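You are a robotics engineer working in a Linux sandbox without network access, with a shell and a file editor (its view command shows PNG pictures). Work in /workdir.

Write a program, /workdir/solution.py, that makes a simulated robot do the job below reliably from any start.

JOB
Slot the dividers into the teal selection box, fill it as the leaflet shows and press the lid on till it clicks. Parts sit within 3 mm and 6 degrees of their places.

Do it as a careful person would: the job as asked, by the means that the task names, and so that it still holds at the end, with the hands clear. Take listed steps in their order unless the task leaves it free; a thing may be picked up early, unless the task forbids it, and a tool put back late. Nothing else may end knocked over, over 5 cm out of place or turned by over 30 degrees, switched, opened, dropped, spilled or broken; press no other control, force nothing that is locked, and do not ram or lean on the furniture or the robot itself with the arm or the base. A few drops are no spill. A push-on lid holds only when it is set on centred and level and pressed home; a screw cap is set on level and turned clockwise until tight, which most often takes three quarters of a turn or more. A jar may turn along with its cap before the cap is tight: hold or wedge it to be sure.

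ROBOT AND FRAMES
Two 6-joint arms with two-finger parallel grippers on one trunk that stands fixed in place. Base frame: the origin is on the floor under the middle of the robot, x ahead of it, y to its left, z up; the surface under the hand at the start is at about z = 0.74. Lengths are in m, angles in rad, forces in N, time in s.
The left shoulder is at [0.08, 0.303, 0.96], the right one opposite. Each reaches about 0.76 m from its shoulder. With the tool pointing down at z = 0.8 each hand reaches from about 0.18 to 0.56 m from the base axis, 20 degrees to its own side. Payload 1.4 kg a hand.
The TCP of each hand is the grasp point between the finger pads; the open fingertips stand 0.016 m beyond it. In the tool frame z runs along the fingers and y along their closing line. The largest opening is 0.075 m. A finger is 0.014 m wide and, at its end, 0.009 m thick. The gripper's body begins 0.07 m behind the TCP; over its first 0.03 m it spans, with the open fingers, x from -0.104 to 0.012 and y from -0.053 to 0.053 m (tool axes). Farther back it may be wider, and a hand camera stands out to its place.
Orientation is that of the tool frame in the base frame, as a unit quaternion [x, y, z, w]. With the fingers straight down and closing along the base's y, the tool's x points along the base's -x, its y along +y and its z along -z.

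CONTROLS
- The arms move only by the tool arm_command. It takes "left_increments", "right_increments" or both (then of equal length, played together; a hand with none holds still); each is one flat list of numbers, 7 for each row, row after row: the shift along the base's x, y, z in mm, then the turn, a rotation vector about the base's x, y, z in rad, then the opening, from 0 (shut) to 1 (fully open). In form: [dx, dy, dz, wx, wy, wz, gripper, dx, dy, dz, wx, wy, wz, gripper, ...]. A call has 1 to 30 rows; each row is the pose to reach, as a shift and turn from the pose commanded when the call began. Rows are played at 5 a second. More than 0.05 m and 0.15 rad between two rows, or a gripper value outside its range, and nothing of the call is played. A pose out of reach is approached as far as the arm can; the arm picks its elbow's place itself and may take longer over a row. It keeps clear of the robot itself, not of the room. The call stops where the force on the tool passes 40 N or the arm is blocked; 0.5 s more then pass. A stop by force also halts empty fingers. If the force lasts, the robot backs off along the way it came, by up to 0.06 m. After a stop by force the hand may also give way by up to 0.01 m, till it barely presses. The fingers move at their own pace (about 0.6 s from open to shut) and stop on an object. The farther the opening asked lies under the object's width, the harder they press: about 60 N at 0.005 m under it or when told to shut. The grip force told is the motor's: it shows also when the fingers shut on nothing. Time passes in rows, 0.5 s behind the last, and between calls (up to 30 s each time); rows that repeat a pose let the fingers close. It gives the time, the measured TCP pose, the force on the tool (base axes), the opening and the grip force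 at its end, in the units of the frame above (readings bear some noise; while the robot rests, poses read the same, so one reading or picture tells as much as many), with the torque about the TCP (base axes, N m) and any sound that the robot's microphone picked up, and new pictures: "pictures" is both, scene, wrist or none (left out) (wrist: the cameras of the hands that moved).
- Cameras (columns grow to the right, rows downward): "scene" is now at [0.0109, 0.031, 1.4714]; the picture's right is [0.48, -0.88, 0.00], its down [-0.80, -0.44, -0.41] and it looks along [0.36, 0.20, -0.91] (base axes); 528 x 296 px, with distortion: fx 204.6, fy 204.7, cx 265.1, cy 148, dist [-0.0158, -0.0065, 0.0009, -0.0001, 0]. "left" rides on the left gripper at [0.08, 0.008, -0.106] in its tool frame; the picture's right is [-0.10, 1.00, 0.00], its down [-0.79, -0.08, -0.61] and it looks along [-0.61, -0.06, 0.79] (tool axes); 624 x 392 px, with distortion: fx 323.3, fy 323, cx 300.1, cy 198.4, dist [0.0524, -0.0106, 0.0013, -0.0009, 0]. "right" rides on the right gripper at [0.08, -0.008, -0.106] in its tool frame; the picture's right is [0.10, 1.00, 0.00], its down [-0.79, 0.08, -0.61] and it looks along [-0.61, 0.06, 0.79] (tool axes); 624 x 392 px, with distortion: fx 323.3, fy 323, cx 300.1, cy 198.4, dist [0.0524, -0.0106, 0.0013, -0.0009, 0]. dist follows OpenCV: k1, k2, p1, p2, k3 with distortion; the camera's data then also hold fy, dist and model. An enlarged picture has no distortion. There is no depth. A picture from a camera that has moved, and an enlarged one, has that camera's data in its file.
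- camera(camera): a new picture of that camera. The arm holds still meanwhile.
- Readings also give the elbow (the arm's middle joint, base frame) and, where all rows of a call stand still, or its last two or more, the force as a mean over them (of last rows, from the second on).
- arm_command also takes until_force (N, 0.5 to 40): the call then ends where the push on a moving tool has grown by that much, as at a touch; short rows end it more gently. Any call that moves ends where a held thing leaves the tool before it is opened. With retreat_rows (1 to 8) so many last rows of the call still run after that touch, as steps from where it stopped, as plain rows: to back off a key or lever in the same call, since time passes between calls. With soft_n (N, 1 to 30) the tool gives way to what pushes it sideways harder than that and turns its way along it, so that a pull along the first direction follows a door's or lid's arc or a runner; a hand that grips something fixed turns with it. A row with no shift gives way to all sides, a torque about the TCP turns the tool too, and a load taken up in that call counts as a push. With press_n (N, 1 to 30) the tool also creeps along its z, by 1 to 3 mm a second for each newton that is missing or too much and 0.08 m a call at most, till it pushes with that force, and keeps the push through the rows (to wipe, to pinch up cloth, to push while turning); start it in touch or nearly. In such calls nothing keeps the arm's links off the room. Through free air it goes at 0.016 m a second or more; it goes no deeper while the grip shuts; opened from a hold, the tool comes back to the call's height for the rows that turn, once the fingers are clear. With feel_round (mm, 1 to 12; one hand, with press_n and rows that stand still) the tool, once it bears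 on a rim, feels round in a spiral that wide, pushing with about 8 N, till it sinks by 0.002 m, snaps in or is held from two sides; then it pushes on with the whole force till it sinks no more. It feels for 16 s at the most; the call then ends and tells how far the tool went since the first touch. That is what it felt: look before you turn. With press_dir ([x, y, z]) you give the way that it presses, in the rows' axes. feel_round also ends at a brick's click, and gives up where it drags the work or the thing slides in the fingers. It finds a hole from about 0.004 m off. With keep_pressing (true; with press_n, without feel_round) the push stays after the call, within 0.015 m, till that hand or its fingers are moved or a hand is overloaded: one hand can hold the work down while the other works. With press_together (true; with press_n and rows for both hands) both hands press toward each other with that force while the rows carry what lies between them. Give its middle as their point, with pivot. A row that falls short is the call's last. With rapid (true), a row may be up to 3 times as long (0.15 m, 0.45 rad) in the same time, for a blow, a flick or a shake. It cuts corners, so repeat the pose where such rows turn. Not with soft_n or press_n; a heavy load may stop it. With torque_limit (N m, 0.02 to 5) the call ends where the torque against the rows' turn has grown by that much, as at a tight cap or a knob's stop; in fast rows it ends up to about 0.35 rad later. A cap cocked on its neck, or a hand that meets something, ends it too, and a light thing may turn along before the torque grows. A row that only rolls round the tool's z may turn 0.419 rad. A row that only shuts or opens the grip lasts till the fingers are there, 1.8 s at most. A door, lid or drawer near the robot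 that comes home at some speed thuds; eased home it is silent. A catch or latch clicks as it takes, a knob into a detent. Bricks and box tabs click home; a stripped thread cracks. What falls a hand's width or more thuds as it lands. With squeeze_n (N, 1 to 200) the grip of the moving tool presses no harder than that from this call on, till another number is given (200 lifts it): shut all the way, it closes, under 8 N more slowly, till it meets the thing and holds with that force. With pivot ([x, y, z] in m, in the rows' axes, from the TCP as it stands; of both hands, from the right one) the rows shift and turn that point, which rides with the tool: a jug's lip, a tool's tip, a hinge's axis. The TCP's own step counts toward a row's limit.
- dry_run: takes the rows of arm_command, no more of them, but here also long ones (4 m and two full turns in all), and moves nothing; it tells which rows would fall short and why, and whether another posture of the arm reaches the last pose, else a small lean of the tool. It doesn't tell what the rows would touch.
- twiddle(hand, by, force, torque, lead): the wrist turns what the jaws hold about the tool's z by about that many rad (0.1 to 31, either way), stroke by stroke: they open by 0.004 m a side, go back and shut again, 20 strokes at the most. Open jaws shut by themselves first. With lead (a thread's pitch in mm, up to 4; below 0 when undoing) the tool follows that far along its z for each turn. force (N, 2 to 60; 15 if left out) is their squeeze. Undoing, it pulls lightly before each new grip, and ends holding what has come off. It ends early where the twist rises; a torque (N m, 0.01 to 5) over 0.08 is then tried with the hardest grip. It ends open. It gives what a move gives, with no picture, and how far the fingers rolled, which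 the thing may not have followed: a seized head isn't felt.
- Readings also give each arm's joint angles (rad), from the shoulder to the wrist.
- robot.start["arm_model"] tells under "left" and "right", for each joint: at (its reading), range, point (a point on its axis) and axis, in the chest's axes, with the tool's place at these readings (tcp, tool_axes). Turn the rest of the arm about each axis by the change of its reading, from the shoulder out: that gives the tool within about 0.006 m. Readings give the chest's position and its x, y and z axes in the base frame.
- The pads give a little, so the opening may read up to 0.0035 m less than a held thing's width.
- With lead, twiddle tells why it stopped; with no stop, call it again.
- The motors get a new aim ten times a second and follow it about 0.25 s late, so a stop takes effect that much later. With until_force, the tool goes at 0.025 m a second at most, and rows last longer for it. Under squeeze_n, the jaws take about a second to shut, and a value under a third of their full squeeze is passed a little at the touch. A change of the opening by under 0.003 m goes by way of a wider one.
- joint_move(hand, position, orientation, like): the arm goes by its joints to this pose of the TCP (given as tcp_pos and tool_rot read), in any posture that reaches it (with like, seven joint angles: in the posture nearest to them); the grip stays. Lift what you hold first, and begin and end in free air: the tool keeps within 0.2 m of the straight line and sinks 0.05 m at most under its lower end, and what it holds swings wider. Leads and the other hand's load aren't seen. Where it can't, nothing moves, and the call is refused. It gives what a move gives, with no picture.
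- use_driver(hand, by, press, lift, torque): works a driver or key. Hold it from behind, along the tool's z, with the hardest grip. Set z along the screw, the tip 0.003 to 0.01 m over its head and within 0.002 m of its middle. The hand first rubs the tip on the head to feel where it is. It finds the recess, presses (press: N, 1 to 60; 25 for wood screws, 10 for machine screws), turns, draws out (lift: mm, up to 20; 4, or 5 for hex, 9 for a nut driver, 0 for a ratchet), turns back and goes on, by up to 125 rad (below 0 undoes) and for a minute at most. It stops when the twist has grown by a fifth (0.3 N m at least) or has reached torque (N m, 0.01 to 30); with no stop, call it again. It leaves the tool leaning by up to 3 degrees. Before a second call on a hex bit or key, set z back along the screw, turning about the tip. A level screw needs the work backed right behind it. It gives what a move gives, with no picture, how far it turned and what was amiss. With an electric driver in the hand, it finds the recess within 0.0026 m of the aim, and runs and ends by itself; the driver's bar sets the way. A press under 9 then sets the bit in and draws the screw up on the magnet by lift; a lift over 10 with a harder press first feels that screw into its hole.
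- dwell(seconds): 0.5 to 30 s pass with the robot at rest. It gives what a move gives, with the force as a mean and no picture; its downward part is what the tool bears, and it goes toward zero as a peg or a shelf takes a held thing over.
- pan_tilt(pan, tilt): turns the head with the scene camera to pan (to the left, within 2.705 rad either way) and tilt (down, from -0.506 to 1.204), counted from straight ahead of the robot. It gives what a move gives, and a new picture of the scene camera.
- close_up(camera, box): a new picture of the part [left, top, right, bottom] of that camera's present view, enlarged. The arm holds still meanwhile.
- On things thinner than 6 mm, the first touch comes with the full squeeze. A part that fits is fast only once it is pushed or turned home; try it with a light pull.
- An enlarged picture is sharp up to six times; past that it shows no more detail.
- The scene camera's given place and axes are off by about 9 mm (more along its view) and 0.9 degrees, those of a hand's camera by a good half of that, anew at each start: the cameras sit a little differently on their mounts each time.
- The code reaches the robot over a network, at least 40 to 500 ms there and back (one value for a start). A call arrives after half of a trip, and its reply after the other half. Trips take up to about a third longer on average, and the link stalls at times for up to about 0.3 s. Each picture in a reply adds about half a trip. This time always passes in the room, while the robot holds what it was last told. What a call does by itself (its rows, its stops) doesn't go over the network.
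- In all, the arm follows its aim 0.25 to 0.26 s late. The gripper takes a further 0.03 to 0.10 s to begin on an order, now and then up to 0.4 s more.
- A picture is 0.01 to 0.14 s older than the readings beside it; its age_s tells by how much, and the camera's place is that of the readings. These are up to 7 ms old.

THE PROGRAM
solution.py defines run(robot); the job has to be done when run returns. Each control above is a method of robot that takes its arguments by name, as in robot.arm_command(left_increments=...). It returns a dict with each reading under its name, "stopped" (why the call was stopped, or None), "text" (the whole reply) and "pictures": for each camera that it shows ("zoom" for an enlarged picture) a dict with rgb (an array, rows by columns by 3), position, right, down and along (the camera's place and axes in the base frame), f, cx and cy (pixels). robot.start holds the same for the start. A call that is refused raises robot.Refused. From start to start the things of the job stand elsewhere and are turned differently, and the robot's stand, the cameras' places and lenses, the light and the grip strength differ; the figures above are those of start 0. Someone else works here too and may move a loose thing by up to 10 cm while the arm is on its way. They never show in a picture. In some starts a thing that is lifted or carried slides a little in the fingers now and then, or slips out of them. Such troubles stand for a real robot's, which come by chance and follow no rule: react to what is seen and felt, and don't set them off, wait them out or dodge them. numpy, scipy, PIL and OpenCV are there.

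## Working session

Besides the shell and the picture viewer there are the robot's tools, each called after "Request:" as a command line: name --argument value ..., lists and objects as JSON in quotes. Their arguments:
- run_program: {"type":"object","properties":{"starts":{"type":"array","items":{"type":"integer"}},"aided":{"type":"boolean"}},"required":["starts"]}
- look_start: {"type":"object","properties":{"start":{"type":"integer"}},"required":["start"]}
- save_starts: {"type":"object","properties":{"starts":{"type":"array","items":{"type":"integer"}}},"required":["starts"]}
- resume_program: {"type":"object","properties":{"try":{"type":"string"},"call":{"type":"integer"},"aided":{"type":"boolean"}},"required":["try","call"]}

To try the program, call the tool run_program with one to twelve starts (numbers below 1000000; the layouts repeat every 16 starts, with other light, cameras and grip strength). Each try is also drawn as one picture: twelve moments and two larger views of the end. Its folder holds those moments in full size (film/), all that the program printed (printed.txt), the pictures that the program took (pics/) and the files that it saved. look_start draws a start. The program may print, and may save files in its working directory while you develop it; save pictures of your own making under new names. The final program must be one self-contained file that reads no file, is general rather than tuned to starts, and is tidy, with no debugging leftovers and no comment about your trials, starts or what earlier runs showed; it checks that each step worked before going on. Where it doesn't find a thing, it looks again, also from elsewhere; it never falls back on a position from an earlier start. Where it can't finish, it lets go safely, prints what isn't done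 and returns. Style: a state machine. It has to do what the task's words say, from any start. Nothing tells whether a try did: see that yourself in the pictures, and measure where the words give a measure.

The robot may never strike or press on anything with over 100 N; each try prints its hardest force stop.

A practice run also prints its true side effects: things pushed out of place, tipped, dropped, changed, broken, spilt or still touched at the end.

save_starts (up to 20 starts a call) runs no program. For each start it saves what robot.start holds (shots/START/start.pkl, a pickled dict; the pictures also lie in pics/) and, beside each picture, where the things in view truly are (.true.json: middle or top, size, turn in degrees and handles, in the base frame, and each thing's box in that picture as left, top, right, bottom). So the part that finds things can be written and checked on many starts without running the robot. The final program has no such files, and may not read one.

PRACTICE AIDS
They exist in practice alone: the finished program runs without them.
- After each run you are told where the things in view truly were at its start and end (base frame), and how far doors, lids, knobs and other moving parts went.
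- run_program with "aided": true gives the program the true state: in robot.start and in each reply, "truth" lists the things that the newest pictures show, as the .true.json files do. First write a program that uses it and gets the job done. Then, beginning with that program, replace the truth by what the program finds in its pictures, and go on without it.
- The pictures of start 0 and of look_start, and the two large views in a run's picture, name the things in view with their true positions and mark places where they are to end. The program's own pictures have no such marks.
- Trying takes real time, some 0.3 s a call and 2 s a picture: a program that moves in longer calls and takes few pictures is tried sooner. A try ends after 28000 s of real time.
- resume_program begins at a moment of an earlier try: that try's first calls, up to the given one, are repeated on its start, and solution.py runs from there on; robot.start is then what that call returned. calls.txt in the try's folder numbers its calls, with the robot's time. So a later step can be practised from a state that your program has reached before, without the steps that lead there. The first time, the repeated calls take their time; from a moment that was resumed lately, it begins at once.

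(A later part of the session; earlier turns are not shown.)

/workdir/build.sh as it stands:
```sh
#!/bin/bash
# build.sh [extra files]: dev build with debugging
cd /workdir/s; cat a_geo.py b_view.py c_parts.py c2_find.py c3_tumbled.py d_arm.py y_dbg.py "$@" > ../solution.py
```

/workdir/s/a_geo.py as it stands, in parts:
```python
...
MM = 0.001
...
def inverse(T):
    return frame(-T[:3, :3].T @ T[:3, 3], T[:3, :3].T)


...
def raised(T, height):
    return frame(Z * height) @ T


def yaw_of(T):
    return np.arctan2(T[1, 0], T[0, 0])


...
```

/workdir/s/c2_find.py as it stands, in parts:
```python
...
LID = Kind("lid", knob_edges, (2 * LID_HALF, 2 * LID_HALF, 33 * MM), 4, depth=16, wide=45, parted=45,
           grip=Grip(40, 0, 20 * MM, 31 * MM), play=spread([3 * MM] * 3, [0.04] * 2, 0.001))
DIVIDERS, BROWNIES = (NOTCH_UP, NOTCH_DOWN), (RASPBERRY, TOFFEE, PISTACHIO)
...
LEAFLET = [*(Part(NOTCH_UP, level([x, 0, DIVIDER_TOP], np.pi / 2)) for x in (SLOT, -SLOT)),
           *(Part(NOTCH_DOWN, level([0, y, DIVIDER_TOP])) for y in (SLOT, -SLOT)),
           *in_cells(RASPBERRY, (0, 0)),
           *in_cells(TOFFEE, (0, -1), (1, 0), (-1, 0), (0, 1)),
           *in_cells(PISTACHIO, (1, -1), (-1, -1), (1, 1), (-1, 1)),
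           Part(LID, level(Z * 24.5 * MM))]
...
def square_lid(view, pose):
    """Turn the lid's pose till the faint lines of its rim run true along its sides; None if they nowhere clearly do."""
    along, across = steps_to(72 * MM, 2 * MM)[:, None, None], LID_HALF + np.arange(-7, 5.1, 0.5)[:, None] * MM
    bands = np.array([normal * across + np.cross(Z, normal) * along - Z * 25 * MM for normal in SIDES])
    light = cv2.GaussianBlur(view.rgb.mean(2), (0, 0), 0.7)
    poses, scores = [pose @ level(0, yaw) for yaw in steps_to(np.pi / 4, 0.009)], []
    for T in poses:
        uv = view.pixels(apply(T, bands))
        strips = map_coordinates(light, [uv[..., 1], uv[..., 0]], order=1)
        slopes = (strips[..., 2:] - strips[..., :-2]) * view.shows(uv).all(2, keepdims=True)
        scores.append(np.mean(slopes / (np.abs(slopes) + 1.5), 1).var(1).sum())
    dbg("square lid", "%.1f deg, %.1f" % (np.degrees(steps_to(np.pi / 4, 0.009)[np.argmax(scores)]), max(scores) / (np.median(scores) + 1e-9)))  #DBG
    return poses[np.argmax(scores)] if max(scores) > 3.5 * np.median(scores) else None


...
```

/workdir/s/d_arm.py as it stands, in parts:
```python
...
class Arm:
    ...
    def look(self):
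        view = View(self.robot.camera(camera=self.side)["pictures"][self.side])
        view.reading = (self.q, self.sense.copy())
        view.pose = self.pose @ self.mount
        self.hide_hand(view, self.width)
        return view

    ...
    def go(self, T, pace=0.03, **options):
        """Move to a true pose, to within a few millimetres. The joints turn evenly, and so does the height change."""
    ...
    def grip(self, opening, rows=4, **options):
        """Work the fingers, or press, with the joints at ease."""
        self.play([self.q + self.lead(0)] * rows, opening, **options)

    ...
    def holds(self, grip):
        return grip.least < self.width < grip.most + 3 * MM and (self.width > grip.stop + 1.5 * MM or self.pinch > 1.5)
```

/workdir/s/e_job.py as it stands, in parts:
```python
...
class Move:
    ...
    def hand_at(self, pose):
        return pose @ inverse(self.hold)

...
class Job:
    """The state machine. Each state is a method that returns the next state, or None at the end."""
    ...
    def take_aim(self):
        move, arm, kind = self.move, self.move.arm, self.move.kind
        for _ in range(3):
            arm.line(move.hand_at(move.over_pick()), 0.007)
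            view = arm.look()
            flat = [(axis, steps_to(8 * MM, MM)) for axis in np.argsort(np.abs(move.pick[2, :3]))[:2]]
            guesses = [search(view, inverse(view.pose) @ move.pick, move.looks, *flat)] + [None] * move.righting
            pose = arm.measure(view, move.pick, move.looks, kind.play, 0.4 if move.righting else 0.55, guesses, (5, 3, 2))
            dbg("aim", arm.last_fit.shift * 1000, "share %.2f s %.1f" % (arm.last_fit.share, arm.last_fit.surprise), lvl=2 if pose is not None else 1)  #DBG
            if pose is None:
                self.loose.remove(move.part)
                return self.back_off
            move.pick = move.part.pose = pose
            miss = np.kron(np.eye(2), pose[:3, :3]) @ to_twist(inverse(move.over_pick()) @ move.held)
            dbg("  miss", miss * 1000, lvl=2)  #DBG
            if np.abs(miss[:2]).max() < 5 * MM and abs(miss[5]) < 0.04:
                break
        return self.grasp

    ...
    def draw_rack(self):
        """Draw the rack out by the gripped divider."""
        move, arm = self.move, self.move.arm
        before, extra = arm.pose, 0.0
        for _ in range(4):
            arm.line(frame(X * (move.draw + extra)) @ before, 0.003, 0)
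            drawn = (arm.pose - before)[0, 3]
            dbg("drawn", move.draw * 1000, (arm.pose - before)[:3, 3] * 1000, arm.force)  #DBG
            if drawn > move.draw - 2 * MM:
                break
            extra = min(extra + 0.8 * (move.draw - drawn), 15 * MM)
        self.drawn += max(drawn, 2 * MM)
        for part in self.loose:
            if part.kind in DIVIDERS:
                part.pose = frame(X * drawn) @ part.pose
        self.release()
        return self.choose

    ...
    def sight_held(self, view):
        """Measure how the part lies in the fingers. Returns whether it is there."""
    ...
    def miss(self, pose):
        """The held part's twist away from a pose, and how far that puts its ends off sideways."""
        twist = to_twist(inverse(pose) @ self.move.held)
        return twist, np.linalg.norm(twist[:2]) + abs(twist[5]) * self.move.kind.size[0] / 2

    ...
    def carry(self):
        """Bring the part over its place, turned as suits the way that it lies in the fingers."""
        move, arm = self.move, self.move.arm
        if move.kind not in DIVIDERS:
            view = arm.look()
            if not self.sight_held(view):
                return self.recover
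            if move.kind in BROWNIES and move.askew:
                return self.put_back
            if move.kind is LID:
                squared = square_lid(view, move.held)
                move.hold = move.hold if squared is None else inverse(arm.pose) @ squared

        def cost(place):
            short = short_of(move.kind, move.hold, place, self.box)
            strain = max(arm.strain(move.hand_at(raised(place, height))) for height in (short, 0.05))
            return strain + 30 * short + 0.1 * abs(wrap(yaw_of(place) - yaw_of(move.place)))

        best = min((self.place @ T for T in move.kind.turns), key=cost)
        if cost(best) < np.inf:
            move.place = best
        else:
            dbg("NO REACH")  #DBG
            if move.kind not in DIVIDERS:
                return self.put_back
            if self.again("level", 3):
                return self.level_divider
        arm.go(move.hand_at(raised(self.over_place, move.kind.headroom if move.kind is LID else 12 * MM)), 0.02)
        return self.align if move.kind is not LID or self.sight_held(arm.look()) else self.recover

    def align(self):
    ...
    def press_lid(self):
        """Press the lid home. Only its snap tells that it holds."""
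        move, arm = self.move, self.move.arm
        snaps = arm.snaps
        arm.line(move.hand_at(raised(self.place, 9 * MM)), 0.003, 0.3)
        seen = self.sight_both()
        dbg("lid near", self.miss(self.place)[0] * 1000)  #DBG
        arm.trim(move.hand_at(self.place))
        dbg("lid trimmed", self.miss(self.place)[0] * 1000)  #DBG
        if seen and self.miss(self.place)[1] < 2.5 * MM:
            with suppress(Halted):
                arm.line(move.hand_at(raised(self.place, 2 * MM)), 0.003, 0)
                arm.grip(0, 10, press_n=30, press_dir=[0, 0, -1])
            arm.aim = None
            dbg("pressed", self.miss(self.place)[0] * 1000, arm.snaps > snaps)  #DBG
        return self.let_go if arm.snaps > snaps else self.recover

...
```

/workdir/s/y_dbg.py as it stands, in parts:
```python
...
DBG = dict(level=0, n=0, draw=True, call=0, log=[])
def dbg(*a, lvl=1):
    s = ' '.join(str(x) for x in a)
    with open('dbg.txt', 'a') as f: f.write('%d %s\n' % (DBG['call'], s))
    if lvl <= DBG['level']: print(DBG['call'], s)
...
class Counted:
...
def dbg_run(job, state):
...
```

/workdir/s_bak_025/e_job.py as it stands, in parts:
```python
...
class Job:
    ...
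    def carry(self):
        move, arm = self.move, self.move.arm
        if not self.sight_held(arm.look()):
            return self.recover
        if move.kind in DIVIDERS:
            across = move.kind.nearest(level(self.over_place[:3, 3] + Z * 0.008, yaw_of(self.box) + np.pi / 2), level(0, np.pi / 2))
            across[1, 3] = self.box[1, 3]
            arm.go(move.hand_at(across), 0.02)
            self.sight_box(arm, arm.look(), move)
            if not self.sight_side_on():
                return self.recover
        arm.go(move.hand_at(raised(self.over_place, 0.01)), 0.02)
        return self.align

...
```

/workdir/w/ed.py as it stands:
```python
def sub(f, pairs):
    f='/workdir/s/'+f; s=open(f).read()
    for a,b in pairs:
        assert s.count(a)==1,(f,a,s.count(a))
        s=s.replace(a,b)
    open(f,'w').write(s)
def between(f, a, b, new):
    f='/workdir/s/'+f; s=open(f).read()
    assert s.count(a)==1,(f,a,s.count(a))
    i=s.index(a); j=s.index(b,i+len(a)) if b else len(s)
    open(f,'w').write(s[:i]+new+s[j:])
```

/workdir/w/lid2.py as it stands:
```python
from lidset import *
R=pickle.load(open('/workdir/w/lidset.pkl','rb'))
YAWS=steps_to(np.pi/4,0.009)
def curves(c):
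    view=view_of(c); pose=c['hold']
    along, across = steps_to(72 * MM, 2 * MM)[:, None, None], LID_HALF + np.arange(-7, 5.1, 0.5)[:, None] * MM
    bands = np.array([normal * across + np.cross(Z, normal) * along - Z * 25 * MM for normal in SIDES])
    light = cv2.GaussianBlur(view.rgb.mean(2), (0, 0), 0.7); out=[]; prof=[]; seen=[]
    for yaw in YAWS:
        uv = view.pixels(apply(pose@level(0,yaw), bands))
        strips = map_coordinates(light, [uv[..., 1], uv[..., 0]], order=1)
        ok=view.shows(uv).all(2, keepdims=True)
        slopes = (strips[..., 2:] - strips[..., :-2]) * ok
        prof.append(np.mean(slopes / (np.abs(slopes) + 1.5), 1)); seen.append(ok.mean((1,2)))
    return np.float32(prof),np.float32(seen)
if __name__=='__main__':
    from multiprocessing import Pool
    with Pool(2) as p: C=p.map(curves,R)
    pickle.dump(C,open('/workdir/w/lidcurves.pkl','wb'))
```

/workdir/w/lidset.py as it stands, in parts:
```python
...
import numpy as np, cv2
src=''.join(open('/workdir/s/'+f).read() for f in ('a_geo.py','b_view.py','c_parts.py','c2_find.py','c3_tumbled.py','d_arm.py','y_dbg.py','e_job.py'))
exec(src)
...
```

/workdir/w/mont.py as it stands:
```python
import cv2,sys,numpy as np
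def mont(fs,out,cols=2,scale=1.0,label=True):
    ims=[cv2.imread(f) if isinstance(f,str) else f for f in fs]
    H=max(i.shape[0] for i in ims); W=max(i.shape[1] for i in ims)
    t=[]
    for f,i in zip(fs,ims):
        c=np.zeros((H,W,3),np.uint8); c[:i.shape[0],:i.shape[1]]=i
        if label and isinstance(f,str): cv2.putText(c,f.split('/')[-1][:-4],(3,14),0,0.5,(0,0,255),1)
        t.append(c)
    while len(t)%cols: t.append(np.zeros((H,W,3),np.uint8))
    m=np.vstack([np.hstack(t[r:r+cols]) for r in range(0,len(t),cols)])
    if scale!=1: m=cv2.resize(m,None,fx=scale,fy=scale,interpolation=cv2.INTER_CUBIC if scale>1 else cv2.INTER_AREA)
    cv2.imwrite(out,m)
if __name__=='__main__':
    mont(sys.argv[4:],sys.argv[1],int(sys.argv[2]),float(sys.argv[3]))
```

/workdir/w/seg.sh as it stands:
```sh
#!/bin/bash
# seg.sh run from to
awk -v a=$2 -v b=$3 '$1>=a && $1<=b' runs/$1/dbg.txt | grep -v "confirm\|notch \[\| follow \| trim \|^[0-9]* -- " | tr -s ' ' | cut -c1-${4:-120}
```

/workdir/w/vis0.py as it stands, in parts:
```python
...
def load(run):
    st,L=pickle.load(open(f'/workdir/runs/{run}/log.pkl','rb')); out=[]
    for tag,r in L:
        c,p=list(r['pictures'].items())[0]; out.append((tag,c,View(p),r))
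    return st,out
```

View /tmp/m.png

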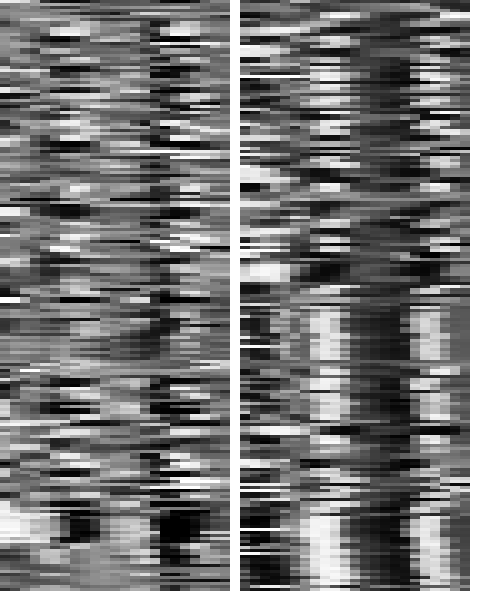

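```bash
cd /workdir/w; cat > lid3.py <<'P'
from lid2 import *
C=pickle.load(open('/workdir/w/lidcurves.pkl','rb'))
from itertools import groupby
deg=np.degrees(YAWS)
S=[c[0].var(2) for c in C]
def one(i): return S[i].sum(1)
def sq(i): return np.sqrt(S[i]).sum(1)
err={}
for key,g in groupby(range(len(R)),lambda i:(R[i]['run'],R[i]['grasp'])):
    g=list(g)
    if len(g)<3: continue
    A,B,Cc=g[:3]
    ms={'A':one(A),'B':one(B),'AB':one(A)*one(B),'A+B':one(A)+one(B),'BC':one(B)*one(Cc),'ABC':one(A)*one(B)*one(Cc),'sqAB':sq(A)*sq(B),'sqB':sq(B),'sqBC':sq(B)*sq(Cc),'sqABC':sq(A)*sq(B)*sq(Cc)}
    est={k:deg[v.argmax()] for k,v in ms.items()}
    if np.ptp(list(est.values()))>1.2: print(key[0],key[1],R[A]['pitch'],' '.join('%s %.1f'%kv for kv in est.items()),'| later',[round(deg[one(i).argmax()],1) for i in g[2:7]], 'conf %.0f %.0f'%(one(A).max()*1000,one(B).max()*1000))
P
python3 lid3.py | sed 's/np.float64//g'
```

```text
044_start201 2 0.5 A -14.4 B 15.5 AB 16.0 A+B 16.0 BC -2.1 ABC -15.5 sqAB 16.5 sqB 13.4 sqBC -0.5 sqABC 16.0 | later [(-2.1), (-1.0), (-1.0), (-1.5), (-1.0)] conf 34 37
044_start208 1 0.0 A 1.0 B -0.5 AB 0.5 A+B 1.0 BC 2.6 ABC 0.5 sqAB 1.0 sqB -0.5 sqBC -0.5 sqABC 0.5 | later [(2.6)] conf 346 187
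045_start212 1 0.4 A -0.5 B -3.6 AB -1.5 A+B -1.0 BC -3.6 ABC -2.1 sqAB -2.1 sqB -3.6 sqBC -3.6 sqABC -2.1 | later [(-3.6), (-3.6), (-3.6), (-3.6), (-2.6)] conf 205 123
045_start222 1 0.0 A -3.1 B 0.0 AB -0.5 A+B -0.5 BC 0.0 ABC -0.5 sqAB -0.5 sqB 0.0 sqBC 0.0 sqABC -0.5 | later [(-0.5), (-1.0), (-1.0), (0.5), (0.0)] conf 160 316
049_start236 1 0.0 A -2.1 B 19.6 AB -2.1 A+B -2.1 BC 19.6 ABC -2.6 sqAB -2.1 sqB 19.6 sqBC 20.1 sqABC -2.1 | later [(24.2), (30.4), (5.2), (22.2)] conf 118 53
049_start243 1 0.0 A 1.0 B -0.5 AB 0.0 A+B 0.0 BC -0.5 ABC -0.5 sqAB 0.0 sqB 0.0 sqBC 0.0 sqABC 0.0 | later [(-0.5), (-0.5), (0.0)] conf 297 311
049_start247 1 0.0 A -0.5 B 11.3 AB -1.0 A+B -0.5 BC 11.3 ABC 11.3 sqAB -1.0 sqB 11.9 sqBC 11.3 sqABC 11.3 | later [(11.3), (11.3), (11.9), (11.3), (11.3)] conf 241 153
055_start250 1 0.2 A 2.1 B 1.0 AB 1.5 A+B 1.5 BC 1.0 ABC 1.5 sqAB 1.5 sqB 0.5 sqBC 0.5 sqABC 1.5 | later [(1.0), (0.5), (0.5), (0.5)] conf 132 282
055_start251 1 0.0 A 1.0 B -2.6 AB -2.1 A+B 1.0 BC -1.5 ABC -1.5 sqAB -2.1 sqB -2.6 sqBC -1.5 sqABC -1.5 | later [(-1.0), (-1.0), (-0.5)] conf 169 64
055_start252 1 0.0 A 2.6 B 6.7 AB 0.0 A+B 6.7 BC 6.7 ABC 1.0 sqAB 1.5 sqB 6.7 sqBC 6.7 sqABC 1.5 | later [(1.0), (1.0), (6.7), (3.1), (4.1)] conf 99 236
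055_start255 1 0.4 A 7.7 B 2.1 AB 2.6 A+B 7.7 BC 2.6 ABC 2.6 sqAB 2.6 sqB 2.1 sqBC 2.6 sqABC 2.6 | later [(2.6), (2.6), (2.6), (4.1), (4.1)] conf 353 171
055_start256 1 0.0 A 0.0 B 1.0 AB 0.0 A+B 0.0 BC 1.5 ABC 1.0 sqAB 0.0 sqB 1.0 sqBC 1.5 sqABC 1.0 | later [(1.5), (1.5), (1.5), (0.0)] conf 332 142
056_start271 1 0.4 A 7.7 B -0.5 AB 0.0 A+B 7.7 BC 0.0 ABC 7.7 sqAB 7.7 sqB 0.0 sqBC 0.0 sqABC 0.5 | later [(2.1), (5.2), (1.5), (1.5), (-2.1)] conf 236 85
059_start200 1 0.0 A -3.1 B 0.5 AB 1.0 A+B 1.0 BC 0.5 ABC 0.5 sqAB 1.0 sqB 1.0 sqBC 0.5 sqABC 0.5 | later [(0.0), (0.0), (0.0), (0.0), (0.0)] conf 123 234
060_start280 1 0.0 A -1.5 B 0.0 AB 0.5 A+B 0.5 BC -0.5 ABC 0.0 sqAB 0.5 sqB 0.5 sqBC -0.5 sqABC -0.5 | later [(-0.5), (-0.5), (-0.5)] conf 170 273
060_start283 1 0.0 A 11.3 B 0.5 AB 0.0 A+B 0.5 BC 0.5 ABC 0.0 sqAB 0.0 sqB 0.5 sqBC 0.5 sqABC 0.5 | later [(0.5), (0.5), (0.5), (0.5), (0.5)] conf 148 431
060_start283 2 0.0 A -1.5 B 0.5 AB 0.5 A+B 0.5 BC 0.5 ABC 0.5 sqAB 0.5 sqB 0.5 sqBC 0.5 sqABC 0.5 | later [(0.5), (0.5), (-1.5), (-1.5), (-1.0)] conf 115 415
```

```bash
cd /workdir; cat w/ed.py; python3 - <<'P'
import sys; sys.path.insert(0,'w')
from ed import *
sub('e_job.py',[('''            view = arm.look()
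            if not self.sight_held(view):
                return self.recover
            if move.kind in BROWNIES and move.askew:
                return self.put_back
            if move.kind is LID:
                squared = square_lid(view, move.held)
                move.hold = move.hold if squared is None else inverse(arm.pose) @ squared
''','''            if not self.sight_held(arm.look()):
                return self.recover
            if move.kind in BROWNIES and move.askew:
                return self.put_back
'''),
('''        arm.go(move.hand_at(raised(self.over_place, move.kind.headroom if move.kind is LID else 12 * MM)), 0.02)
        return self.align if move.kind is not LID or self.sight_held(arm.look()) else self.recover
''','''        if move.kind is LID:
            return self.show_lid
        arm.go(move.hand_at(raised(self.over_place, 12 * MM)), 0.02)
        return self.align

    def show_lid(self):
        """High over the box, measure how the lid lies in the fingers. Each retry has other things behind its clear rim."""
        move, arm = self.move, self.move.arm
        arm.go(move.hand_at(raised(self.over_place, LID.headroom + self.tries["recover"] % 3 * 12 * MM)), 0.02)
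        view = arm.look()
        if not self.sight_held(view):
            return self.recover
        squared = square_lid(view, move.held)
        if squared is not None:
            move.hold = inverse(arm.pose) @ squared
        return self.align
'''),
('''                arm.grip(0, 10, press_n=30, press_dir=[0, 0, -1])
            arm.aim = None
            dbg("pressed", self.miss(self.place)[0] * 1000, arm.snaps > snaps)  #DBG
''','''                for _ in range(4):
                    arm.grip(0, 12, press_n=30, press_dir=[0, 0, -1])
                    dbg("pressed", self.miss(self.place)[0] * 1000, arm.force, arm.snaps > snaps)  #DBG
                    if arm.snaps > snaps or self.miss(self.place)[0][2] > 3 * MM:
                        break
            arm.aim = None
'''),
('"""Press the lid home. Only its snap tells that it holds."""','"""Press the lid home, unless it has landed on the rim. The push builds slowly, and only the snap tells that it holds."""')])
sub('c2_find.py',[('1).var(1).sum())','1).std(1).sum())'),('> 3.5 * np.median(scores)','> 1.9 * np.median(scores)')])
P
cat > s/x22.py <<'P'

def dbg_state(job): pass
def run(robot):
    robot = Counted(robot)
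    job = Job(robot)
    job.placed = {p: None for p in LEAFLET[:13]}; job.audited = set(job.placed)
    job.hide_contents = lambda *a, **k: None
    dbg_run(job, job.find_box)
    print(' | '.join(' '.join(l.split()[1:]) for l in open('dbg.txt') if ' pressed' in l or 'square lid' in l))
P
./build.sh e_job.py x22.py; grep -n "square_lid" s/*.py | cut -c1-140
```

```text
def sub(f, pairs):
    f='/workdir/s/'+f; s=open(f).read()
    for a,b in pairs:
        assert s.count(a)==1,(f,a,s.count(a))
        s=s.replace(a,b)
    open(f,'w').write(s)
def between(f, a, b, new):
    f='/workdir/s/'+f; s=open(f).read()
    assert s.count(a)==1,(f,a,s.count(a))
    i=s.index(a); j=s.index(b,i+len(a)) if b else len(s)
    open(f,'w').write(s[:i]+new+s[j:])
s/c2_find.py:297:def square_lid(view, pose):
s/c2_find.py:340:        for pose in [square_lid(view, knob), *(knob @ level(0, yaw_of(T)) for T in before)]:
s/e_job.py:710:        squared = square_lid(view, move.held)
```

```bash
cd /workdir; cp s_bak_059/c2_find.py s/c2_find.py; ./build.sh e_job.py x22.py
```

```text
(no output)
```

Request:
run_program --starts '[270,283,281,208,255,271,252,200]'

```text
start 270: the program ran to its end; ended at 174 s after 104 calls; force stops 0; side effects: none; picture: runs/062_start270/film.png
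truly, at the start (base frame, m): 
truly, at the end (base frame, m): 
The box is filled and its lid is on.
square lid -3.6 deg, 523.3 | square lid -4.1 deg, 63.9 | square lid 10.8 deg, 36.8 | pressed [ 0.2 -1.5 5.8 -1.2 -12.7 -4.5] [-3.6 -2.5 29.4] False | square lid -9.8 deg, 34.2 | pressed [ 1. -0.7 -3.9 0.8 0.5 -0.6] [-6. -3.8 29.3] True

start 283: the program ran to its end; ended at 111 s after 72 calls; force stops 0; side effects: none; picture: runs/062_start283/film.png
truly, at the start (base frame, m): cream divider middle [0.293, -0.303, 0.759], turned -77.0 degrees; cream divider middle [0.325, -0.296, 0.759], turned -77.0 degrees; cream divider middle [0.358, -0.288, 0.759], turned -77.0 degrees; cream divider middle [0.39, -0.281, 0.759], turned -77.0 degrees; raspberry brownie middle [0.39, 0.164, 0.759], turned -85.0 degrees; toffee brownie middle [0.386, 0.306, 0.759], turned -92.0 degrees; toffee brownie middle [0.449, 0.298, 0.759], turned -20.0 degrees; toffee brownie middle [0.537, 0.324, 0.759], turned -151.0 degrees; toffee brownie middle [0.522, 0.237, 0.759], turned 169.0 degrees; pistachio blondie middle [0.388, 0.235, 0.759], turned -92.0 degrees; pistachio blondie middle [0.464, 0.237, 0.759], turned -87.0 degrees; pistachio blondie middle [0.475, 0.159, 0.759], turned -92.0 degrees; pistachio blondie middle [0.542, 0.169, 0.759], turned -85.0 degrees; clear lid middle [0.518, -0.321, 0.756], turned -89.0 degrees; pink tip cover middle [0.346, 0.46, 0.761], turned -90.0 degrees; white screw ring middle [0.346, 0.52, 0.753], turned -90.0 degrees
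truly, at the end (base frame, m): cream divider middle [0.293, -0.303, 0.759], turned -77.0 degrees; cream divider middle [0.325, -0.296, 0.759], turned -77.0 degrees; cream divider middle [0.358, -0.288, 0.759], turned -77.0 degrees; cream divider middle [0.39, -0.281, 0.759], turned -77.0 degrees; raspberry brownie middle [0.39, 0.164, 0.759], turned -85.0 degrees; toffee brownie middle [0.386, 0.306, 0.759], turned -92.0 degrees; toffee brownie middle [0.449, 0.298, 0.759], turned -20.0 degrees; toffee brownie middle [0.537, 0.324, 0.759], turned -151.0 degrees; toffee brownie middle [0.522, 0.237, 0.759], turned 169.0 degrees; pistachio blondie middle [0.388, 0.235, 0.759], turned -92.0 degrees; pistachio blondie middle [0.464, 0.237, 0.759], turned -87.0 degrees; pistachio blondie middle [0.475, 0.159, 0.759], turned -92.0 degrees; pistachio blondie middle [0.542, 0.169, 0.759], turned -85.0 degrees; clear lid middle [0.39, -0.064, 0.793], turned -90.0 degrees; pink tip cover middle [0.346, 0.46, 0.761], turned -90.0 degrees; orange tip cover middle [0.409, 0.46, 0.761], turned -90.0 degrees
The box is filled and its lid is on.
square lid 0.5 deg, 371.2 | square lid 0.0 deg, 43.8 | square lid 0.5 deg, 55.0 | pressed [ 1.9 0.9 -4.2 2.3 4.7 2.3] [-1.9 -2.3 24.6] True

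start 281: the program ran to its end; ended at 134 s after 84 calls; force stops 0; side effects: none; picture: runs/062_start281/film.png
truly, at the start (base frame, m): 
truly, at the end (base frame, m): 
The box is filled and its lid is on.
square lid -18.0 deg, 482.9 | square lid -18.0 deg, 146.0 | square lid 0.0 deg, 79.4 | pressed [ 1.7 1.7 -3.7 -4.8 1. 5.1] [-1. 1.4 22.3] True

start 208: the program ran to its end; ended at 159 s after 89 calls; force stops 0; side effects: none; picture: runs/062_start208/film.png
truly, at the start (base frame, m): 
truly, at the end (base frame, m): 
The box is filled and its lid is on.
square lid -7.7 deg, 561.8 | square lid -7.2 deg, 141.8 | square lid -7.7 deg, 260.1 | square lid -7.7 deg, 118.8 | square lid -0.5 deg, 16.9 | pressed [-2.1 -0.2 -5.3 1. 10. -4.8] [-3.7 -5.2 24.6] True

start 255: the program ran to its end; ended at 132 s after 81 calls; force stops 0; side effects: none; picture: runs/062_start255/film.png
truly, at the start (base frame, m): 
truly, at the end (base frame, m): 
The box is filled and its lid is on.
square lid -13.4 deg, 354.8 | square lid -12.4 deg, 34.0 | square lid -1.5 deg, 15.4 | pressed [ 0.1 -0.7 -3.1 0.5 -9.3 3.1] [-2.3 -4.7 21.6] True

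start 271: the program ran to its end; ended at 124 s after 79 calls; force stops 0; side effects: none; picture: runs/062_start271/film.png
truly, at the start (base frame, m): 
truly, at the end (base frame, m): 
The box is filled and its lid is on.
square lid -15.0 deg, 458.7 | square lid -15.5 deg, 32.9 | square lid 1.0 deg, 16.1 | pressed [ 2.1 -0.1 -3.8 -6.6 -15.9 -3.5] [-0.9 -3.5 23. ] True

start 252: the program ran to its end; ended at 121 s after 73 calls; force stops 0; side effects: none; picture: runs/062_start252/film.png
truly, at the start (base frame, m): 
truly, at the end (base frame, m): 
The box is filled and its lid is on.
square lid 23.2 deg, 784.3 | square lid 22.2 deg, 57.0 | square lid 1.5 deg, 48.6 | pressed [ 0.9 -0.1 -4.7 -8.3 -3.2 -0.2] [-1.6 -0.9 25.2] True

start 200: the program ran to its end; ended at 123 s after 72 calls; force stops 0; side effects: none; picture: runs/062_start200/film.png
truly, at the start (base frame, m): cream divider middle [0.209, -0.256, 0.759], turned -89.0 degrees; cream divider middle [0.242, -0.255, 0.759], turned -89.0 degrees; cream divider middle [0.275, -0.255, 0.759], turned -89.0 degrees; cream divider middle [0.308, -0.254, 0.759], turned -89.0 degrees; raspberry brownie middle [0.325, 0.152, 0.759], turned -92.0 degrees; toffee brownie middle [0.349, 0.277, 0.759], turned 94.0 degrees; toffee brownie middle [0.413, 0.287, 0.759], turned -94.0 degrees; toffee brownie middle [0.504, 0.29, 0.759], turned 147.0 degrees; toffee brownie middle [0.483, 0.21, 0.759], turned -92.0 degrees; pistachio blondie middle [0.308, 0.219, 0.759], turned 3.0 degrees; pistachio blondie middle [0.407, 0.216, 0.759], turned -94.0 degrees; pistachio blondie middle [0.409, 0.131, 0.759], turned 13.0 degrees; pistachio blondie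 middle [0.477, 0.139, 0.759], turned -92.0 degrees; clear lid middle [0.461, -0.258, 0.756], turned -86.0 degrees; teal selection box middle [0.29, -0.015, 0.765], turned -90.0 degrees; divider rack middle [0.258, -0.255, 0.748], turned -89.0 degrees
truly, at the end (base frame, m): cream divider middle [0.209, -0.256, 0.759], turned -89.0 degrees; cream divider middle [0.242, -0.255, 0.759], turned -89.0 degrees; cream divider middle [0.275, -0.255, 0.759], turned -89.0 degrees; cream divider middle [0.308, -0.254, 0.759], turned -89.0 degrees; raspberry brownie middle [0.325, 0.152, 0.759], turned -92.0 degrees; toffee brownie middle [0.349, 0.277, 0.759], turned 94.0 degrees; toffee brownie middle [0.413, 0.287, 0.759], turned -94.0 degrees; toffee brownie middle [0.504, 0.29, 0.759], turned 147.0 degrees; toffee brownie middle [0.483, 0.21, 0.759], turned -92.0 degrees; pistachio blondie middle [0.308, 0.219, 0.759], turned 3.0 degrees; pistachio blondie middle [0.407, 0.216, 0.759], turned -94.0 degrees; pistachio blondie middle [0.409, 0.131, 0.759], turned 13.0 degrees; pistachio blondie middle [0.477, 0.139, 0.759], turned -92.0 degrees; clear lid middle [0.289, -0.014, 0.793], turned -90.0 degrees; orange tip cover middle [0.309, 0.51, 0.761], turned -90.0 degrees; green tip cover middle [0.372, 0.51, 0.761], turned -90.0 degrees
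The box is filled and its lid is on.
square lid 4.6 deg, 638.1 | square lid 4.6 deg, 95.1 | square lid 0.5 deg, 47.6 | pressed [ 0.4 -1.2 -5.1 -7. 1.1 0.8] [-0.8 -3.8 26.8] True
```

```bash
cd /workdir; python3 - <<'P'
import sys; sys.path.insert(0,'w')
from ed import *
between('e_job.py','    def show_lid(self):','    def align(self):','''    def show_lid(self):
        """High over the box, measure how the lid lies in the fingers. Lines behind its clear rim
        can mislead, so a turn is checked from another height."""
        move, arm = self.move, self.move.arm
        arm.go(move.hand_at(raised(self.over_place, LID.headroom + self.tries["show"] % 3 * 12 * MM)), 0.02)
        self.tries["show"] += 1
        view = arm.look()
        if not self.sight_held(view):
            return self.recover
        before, squared = move.held, square_lid(view, move.held)
        if squared is not None:
            move.hold = inverse(arm.pose) @ squared
        turned = abs(yaw_of(inverse(before) @ move.held)) > 0.03
        return self.show_lid if turned and self.tries["show"] % 5 else self.align

''')
P
R=runs/061_start283; ls $R/fit5[3-9]* | tr '\n' ' '; grep "== [0-9]" runs/060_start283/dbg.txt; w/seg.sh 060_start283 529 532; python3 w/mont.py /tmp/m.png 3 0.5 $(ls $R/fit534_* | tail -1) $(for n in 538 553 565 574 587 590 593 607; do ls $R/fit${n}_* | tail -1; done)
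```

```text
runs/061_start283/fit534_001.jpg runs/061_start283/fit534_002.jpg runs/061_start283/fit534_003.jpg runs/061_start283/fit534_004.jpg runs/061_start283/fit538_005.jpg runs/061_start283/fit538_006.jpg runs/061_start283/fit553_007.jpg runs/061_start283/fit553_008.jpg runs/061_start283/fit565_009.jpg runs/061_start283/fit565_010.jpg runs/061_start283/fit574_011.jpg runs/061_start283/fit574_012.jpg runs/061_start283/fit587_013.jpg runs/061_start283/fit587_014.jpg runs/061_start283/fit590_015.jpg runs/061_start283/fit590_016.jpg runs/061_start283/fit593_017.jpg runs/061_start283/fit593_018.jpg 40 == 0 notch-up divider right [ 324.7 -294.2  770. ] yaw 102>90 pitch 0.0
80 == 1 notch-up divider right [ 291.8 -299.7  770.8] yaw 102>90 pitch 0.0
107 == 2 notch-down divider right [ 387.6 -281.3  770.5] yaw -78>-0 pitch 0.0
137 == 3 notch-down divider right [ 357.8 -290.6  771.4] yaw -78>-0 pitch 0.0
166 == 4 raspberry brownie left [393.1 167.1 772.9] yaw -86>-90 pitch 0.3
200 == 5 toffee brownie left [389.2 309.2 773.1] yaw -93>-90 pitch 0.4
234 == 6 toffee brownie left [520.5 240.  771.9] yaw -11>-0 pitch 0.5
273 == 7 toffee brownie left [448.6 299.8 771.7] yaw -21>-0 pitch 0.2
315 == 8 toffee brownie left [538.1 327.9 772.5] yaw -62>-90 pitch 0.3
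362 == 9 pistachio blondie left [473.4 163.8 773.2] yaw -92>-90 pitch 0.7
406 == 10 pistachio blondie left [388.5 238.  774.1] yaw -93>-90 pitch 0.4
428 == 11 pistachio blondie left [462.8 241.3 772.5] yaw 3>-0 pitch 0.3
455 == 12 pistachio blondie left [541.8 171.8 773.3] yaw 94>-0 pitch 0.0
491 == 12 pistachio blondie left [546.9 171.7 773.8] yaw 3>-0 pitch 0.3
532 == 13 lid right [ 517.5 -319.9  773.4] yaw 91>90 pitch 0.0
625 == 13 lid right [ 516.7 -321.2  773.2] yaw 91>90 pitch 0.0
698 == 13 lid right [ 516.3 -324.8  773.3] yaw 91>90 pitch 0.0
529 box left [ 0.3 -0.1 0.5 -0.2 -1.5 -3.4] share 1.00 n 84 s 1.1
529 placed pistach [-52.3 52.3] world [ 0.4 -1.2] -0.0 deg share 0.92
532 head box [ 0.1 0.5 0.5 0.2 -0.2 -2. ] share 1.00
532 placed raspber [0. 0.] world [-1.5 -0.5] 0.4 deg share 1.00
532 placed toffee [ 0. -52.3] world [1.5 0.4] 0.2 deg share 0.64
532 placed toffee [52.3 0. ] world [ 0.7 -0.3] -0.1 deg share 1.00
532 placed toffee [-52.3 0. ] world [0.2 1.1] -0.1 deg share 0.56
532 placed toffee [ 0. 52.3] world [1.4 0.5] 0.2 deg share 0.62
532 placed pistach [ 52.3 -52.3] world [-0.7 -1.2] -0.3 deg share 1.00
532 placed pistach [-52.3 -52.3] world [-0.1 -0.4] 0.5 deg share 1.00
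532 placed pistach [52.3 52.3] world [-0.4 0.2] -0.2 deg share 1.00
532 placed pistach [-52.3 52.3] world [-0.3 -1.3] -0.1 deg share 1.00
532 == 13 lid right [ 517.5 -319.9 773.4] yaw 91>90 pitch 0.0
```

View /tmp/m.png

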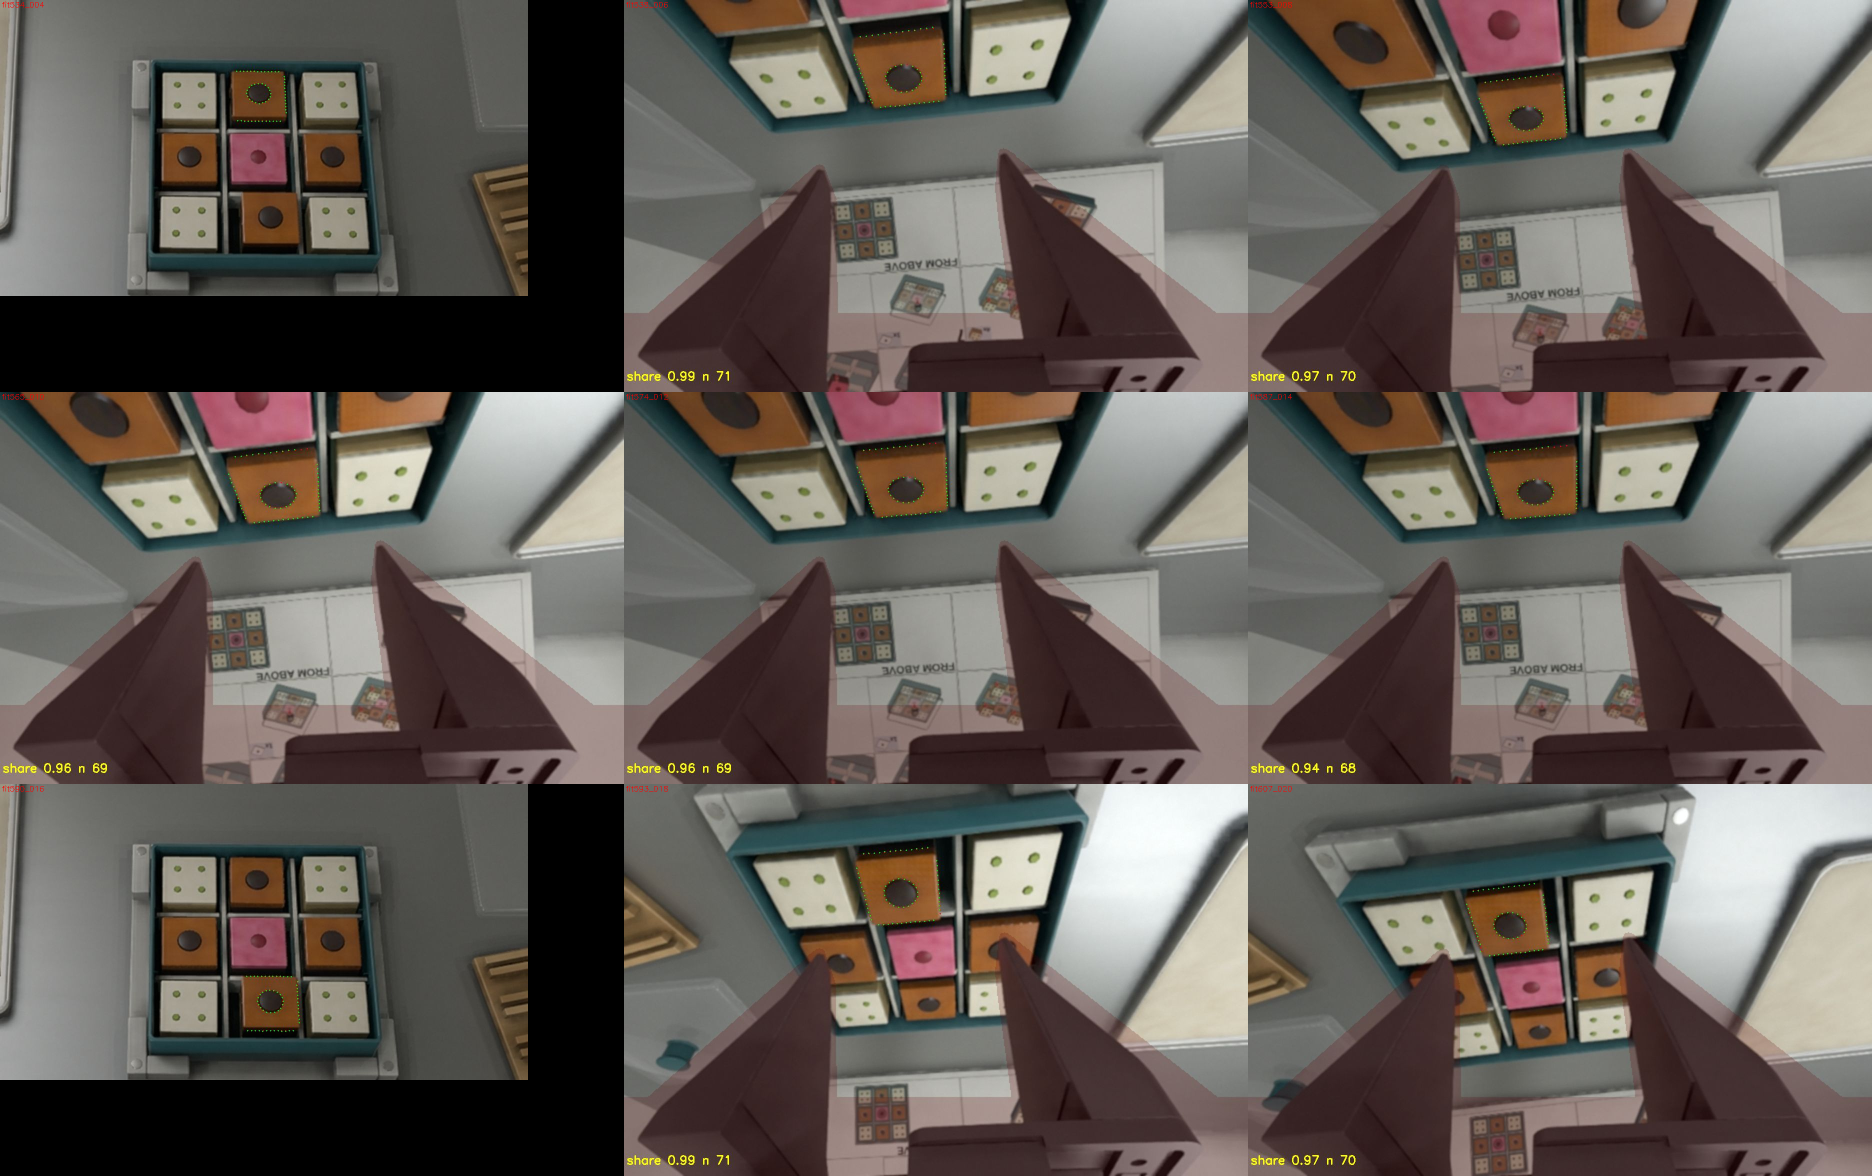

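```bash
cd /workdir; grep -v "follow\|trim" runs/060_start279/dbg.txt | awk '$1>=32 && $1<=66' | tr -s ' ' | grep -v "confirm.*7[67][0-9]\.[0-9]*\] share [01]\.[0-9]* n [0-9]\b" | grep "notch\|survey\|no plan\|found\|==\|-- " | cut -c1-200 | head -50; echo; w/seg.sh 060_start275 195 212; echo; w/seg.sh 060_start276 40 52; echo; w/seg.sh 060_start283 455 492 | grep -v "found\| box"; echo;  w/seg.sh 060_start281 112 130 | grep -v "found\| box"
```

```text
40 found [('raspber', [353, 99, 773]), ('toffee ', [504, 196, 773]), ('toffee ', [513, 261, 773]), ('toffee ', [402, 245, 773]), ('toffee ', [340, 236, 773]), ('pistach', [354, 166, 774]), ('pistach',
40 notch [380.3 273.2 770.1] 0.02
40 found [('notch-d', [380, 273, 770])]
40 found [('lid', [486, -405, 773])]
40 survey ['lid', 'notch-d', 'raspber', 'toffee ', 'toffee ', 'toffee ', 'toffee ', 'pistach', 'pistach', 'pistach', 'pistach']
40 -- choose
40 no plan for notch-up divider 0
40 -- survey
48 found [('raspber', [353, 99, 773]), ('toffee ', [504, 196, 773]), ('toffee ', [513, 261, 773]), ('toffee ', [402, 245, 774]), ('toffee ', [340, 236, 773]), ('pistach', [422, 169, 774]), ('pistach',
48 notch [362.4 269.6 770.1] 0.01
48 found [('notch-d', [362, 270, 770])]
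48 found [('lid', [486, -405, 773])]
48 survey ['lid', 'notch-d', 'raspber', 'toffee ', 'toffee ', 'toffee ', 'toffee ', 'pistach', 'pistach', 'pistach', 'pistach']
48 -- choose
48 no plan for notch-up divider 0
48 -- seek_fallen
48 -- choose
48 no plan for notch-up divider 0
48 -- survey
56 found [('raspber', [353, 99, 773]), ('toffee ', [504, 196, 773]), ('toffee ', [402, 245, 773]), ('toffee ', [513, 261, 773]), ('toffee ', [340, 236, 773]), ('pistach', [354, 166, 774]), ('pistach',
56 notch [381.8 273.5 770. ] 0.02
56 found [('notch-d', [382, 274, 770])]
56 found [('lid', [486, -405, 773])]
56 survey ['lid', 'notch-d', 'raspber', 'toffee ', 'toffee ', 'toffee ', 'toffee ', 'pistach', 'pistach', 'pistach', 'pistach']
56 -- choose
56 no plan for notch-up divider 0
56 -- sweep
58 found []
60 found []
62 found []
65 found []

195 clasp 37.0/3.5
196 clasp 37.0/1.7
198 clasp 38.8/0.8
199 clasp 38.8/1.0
200 clasp 38.8/1.1
201 clasp 38.8/0.9
202 clasp 38.8/1.0
203 clasp 38.8/1.4
204 clasp 38.8/1.3
204 grasp off [-0. 0. 1. 0. -4.1 0. ] width 38.8 1.3
205 seek held [-0.4 -0. 0.3 0.1 -0.7 -0. ] share 0.92 n 56 w 38.8
206 ! stopped in row 5 (left hand): the held thing left the tool; the commanded pose is now the measured one ['stopped i
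206 HALTED in grasp stopped in row 5 (left hand): the held thing left the tool; the commanded pose is now the measured o
206 RECOVER 31.0 [333.3 154.1 802.1]

40 found [('raspber', [391, 315, 774]), ('toffee ', [521, 390, 774]), ('toffee ', [428, 473, 773]), ('toffee ', [514, 46
40 found [('notch-d', [543, 420, 770]), ('notch-d', [403, -142, 771]), ('notch-d', [370, -139, 770]), ('notch-u', [338, 
40 square lid -6.7 deg, 361.5
40 found [('lid', [554, -179, 773])]
40 survey ['lid', 'notch-d', 'notch-d', 'notch-d', 'notch-u', 'notch-u', 'raspber', 'toffee ', 'toffee ', 'toffee ', 'to
40 == 0 notch-up divider left [ 304.3 -132.3 770. ] yaw -96>-90 pitch 0.2
42 found [('notch-d', [372, -139, 770]), ('notch-u', [339, -133, 770]), ('notch-u', [306, -131, 771]), ('notch-d', [405,
44 aim [ 0.9 0.1 1.3 0.8 -3.2 -0.5] share 0.94 s 0.4
44 miss [-0.4 -0. 0.4 -1.8 -1.7 6.1]
47 last look [ 0.4 0.5 0.4 0. -1.2 20.9] share 0.32
47 BACK OFF
49 == 0 notch-up divider left [ 305.9 -131.5 770.6] yaw -96>-90 pitch 0.2
52 found [('notch-d', [374, -143, 770]), ('notch-u', [341, -134, 770]), ('notch-u', [308, -133, 771]), ('notch-d', [407,

455 placed pistach [52.3 52.3] world [-0.5 0.2] -0.0 deg share 1.00
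455 == 12 pistachio blondie left [541.8 171.8 773.3] yaw 94>-0 pitch 0.0
459 aim [ -0.4 -0.8 1.5 -2.1 2.8 -13.6] share 0.87 s 0.9
459 miss [ 0.3 2.3 -1.1 0.1 -7.2 19.1]
465 last look [ 0.4 -0.4 0.6 -0.5 1.4 5.1] share 0.88
466 clasp 39.9/4.0
467 clasp 39.5/1.8
469 clasp 38.7/3.9
470 clasp 38.7/3.0
470 grasp off [ 0.7 -0. 2.7 0. -7.6 0. ] width 38.7 3.0
471 seek held [ 0.1 -0.2 0.1 0.8 8.4 -1. ] share 0.86 n 62 w 38.7
473 held still share 0.13 of 0.86 w 33.1 f 0.0
473 seek held [ 0.3 -0. -1.3 0.4 1. -4.1] share 0.17 n 12 w 33.1
473 RECOVER 33.099999999999994 [543.8 169.4 830.1]
476 ! stopped in row 1 (left hand): the held thing left the tool; the commanded pose is now the measured one ['stopped i
476 HALTED in recover stopped in row 1 (left hand): the held thing left the tool; the commanded pose is now the measured
476 RECOVER 11.700000000000001 [543.6 168.4 830.6]
491 square lid 0.5 deg, 374.0
491 survey ['lid', 'pistach']
491 == 12 pistachio blondie left [546.9 171.7 773.8] yaw 3>-0 pitch 0.3

112 held [-0. 0. 0. -1.6 0. -2.3] share 1.00 n 29 w 1.8
112 align [-2.3 1.9 -2.1 7.2 9.4 -4.4]
118 held [ 0. 0. 0. -1.4 0. 0.3] share 1.00 n 29 w 1.8
118 align [ 0.7 -0.5 -1.7 -3.2 0.3 -3.5]
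119 dipped [-1.7 0.8 0.7 0.2 2.6 -5.2] [-0.2 -0.2 3.8] torque 0.14
120 thread [-1.6 1.1 26. 0.4 2.1 -3.3]
123 thread [-2.2 0.2 26.3 -5.3 7.4 -0.9]
125 lowered [-1.7 0.1 4.5 -2.6 6.4 -1.6] [-1. -0.5 6.7]
125 RECOVER 1.8 [366.6 -13.4 786.5]
```

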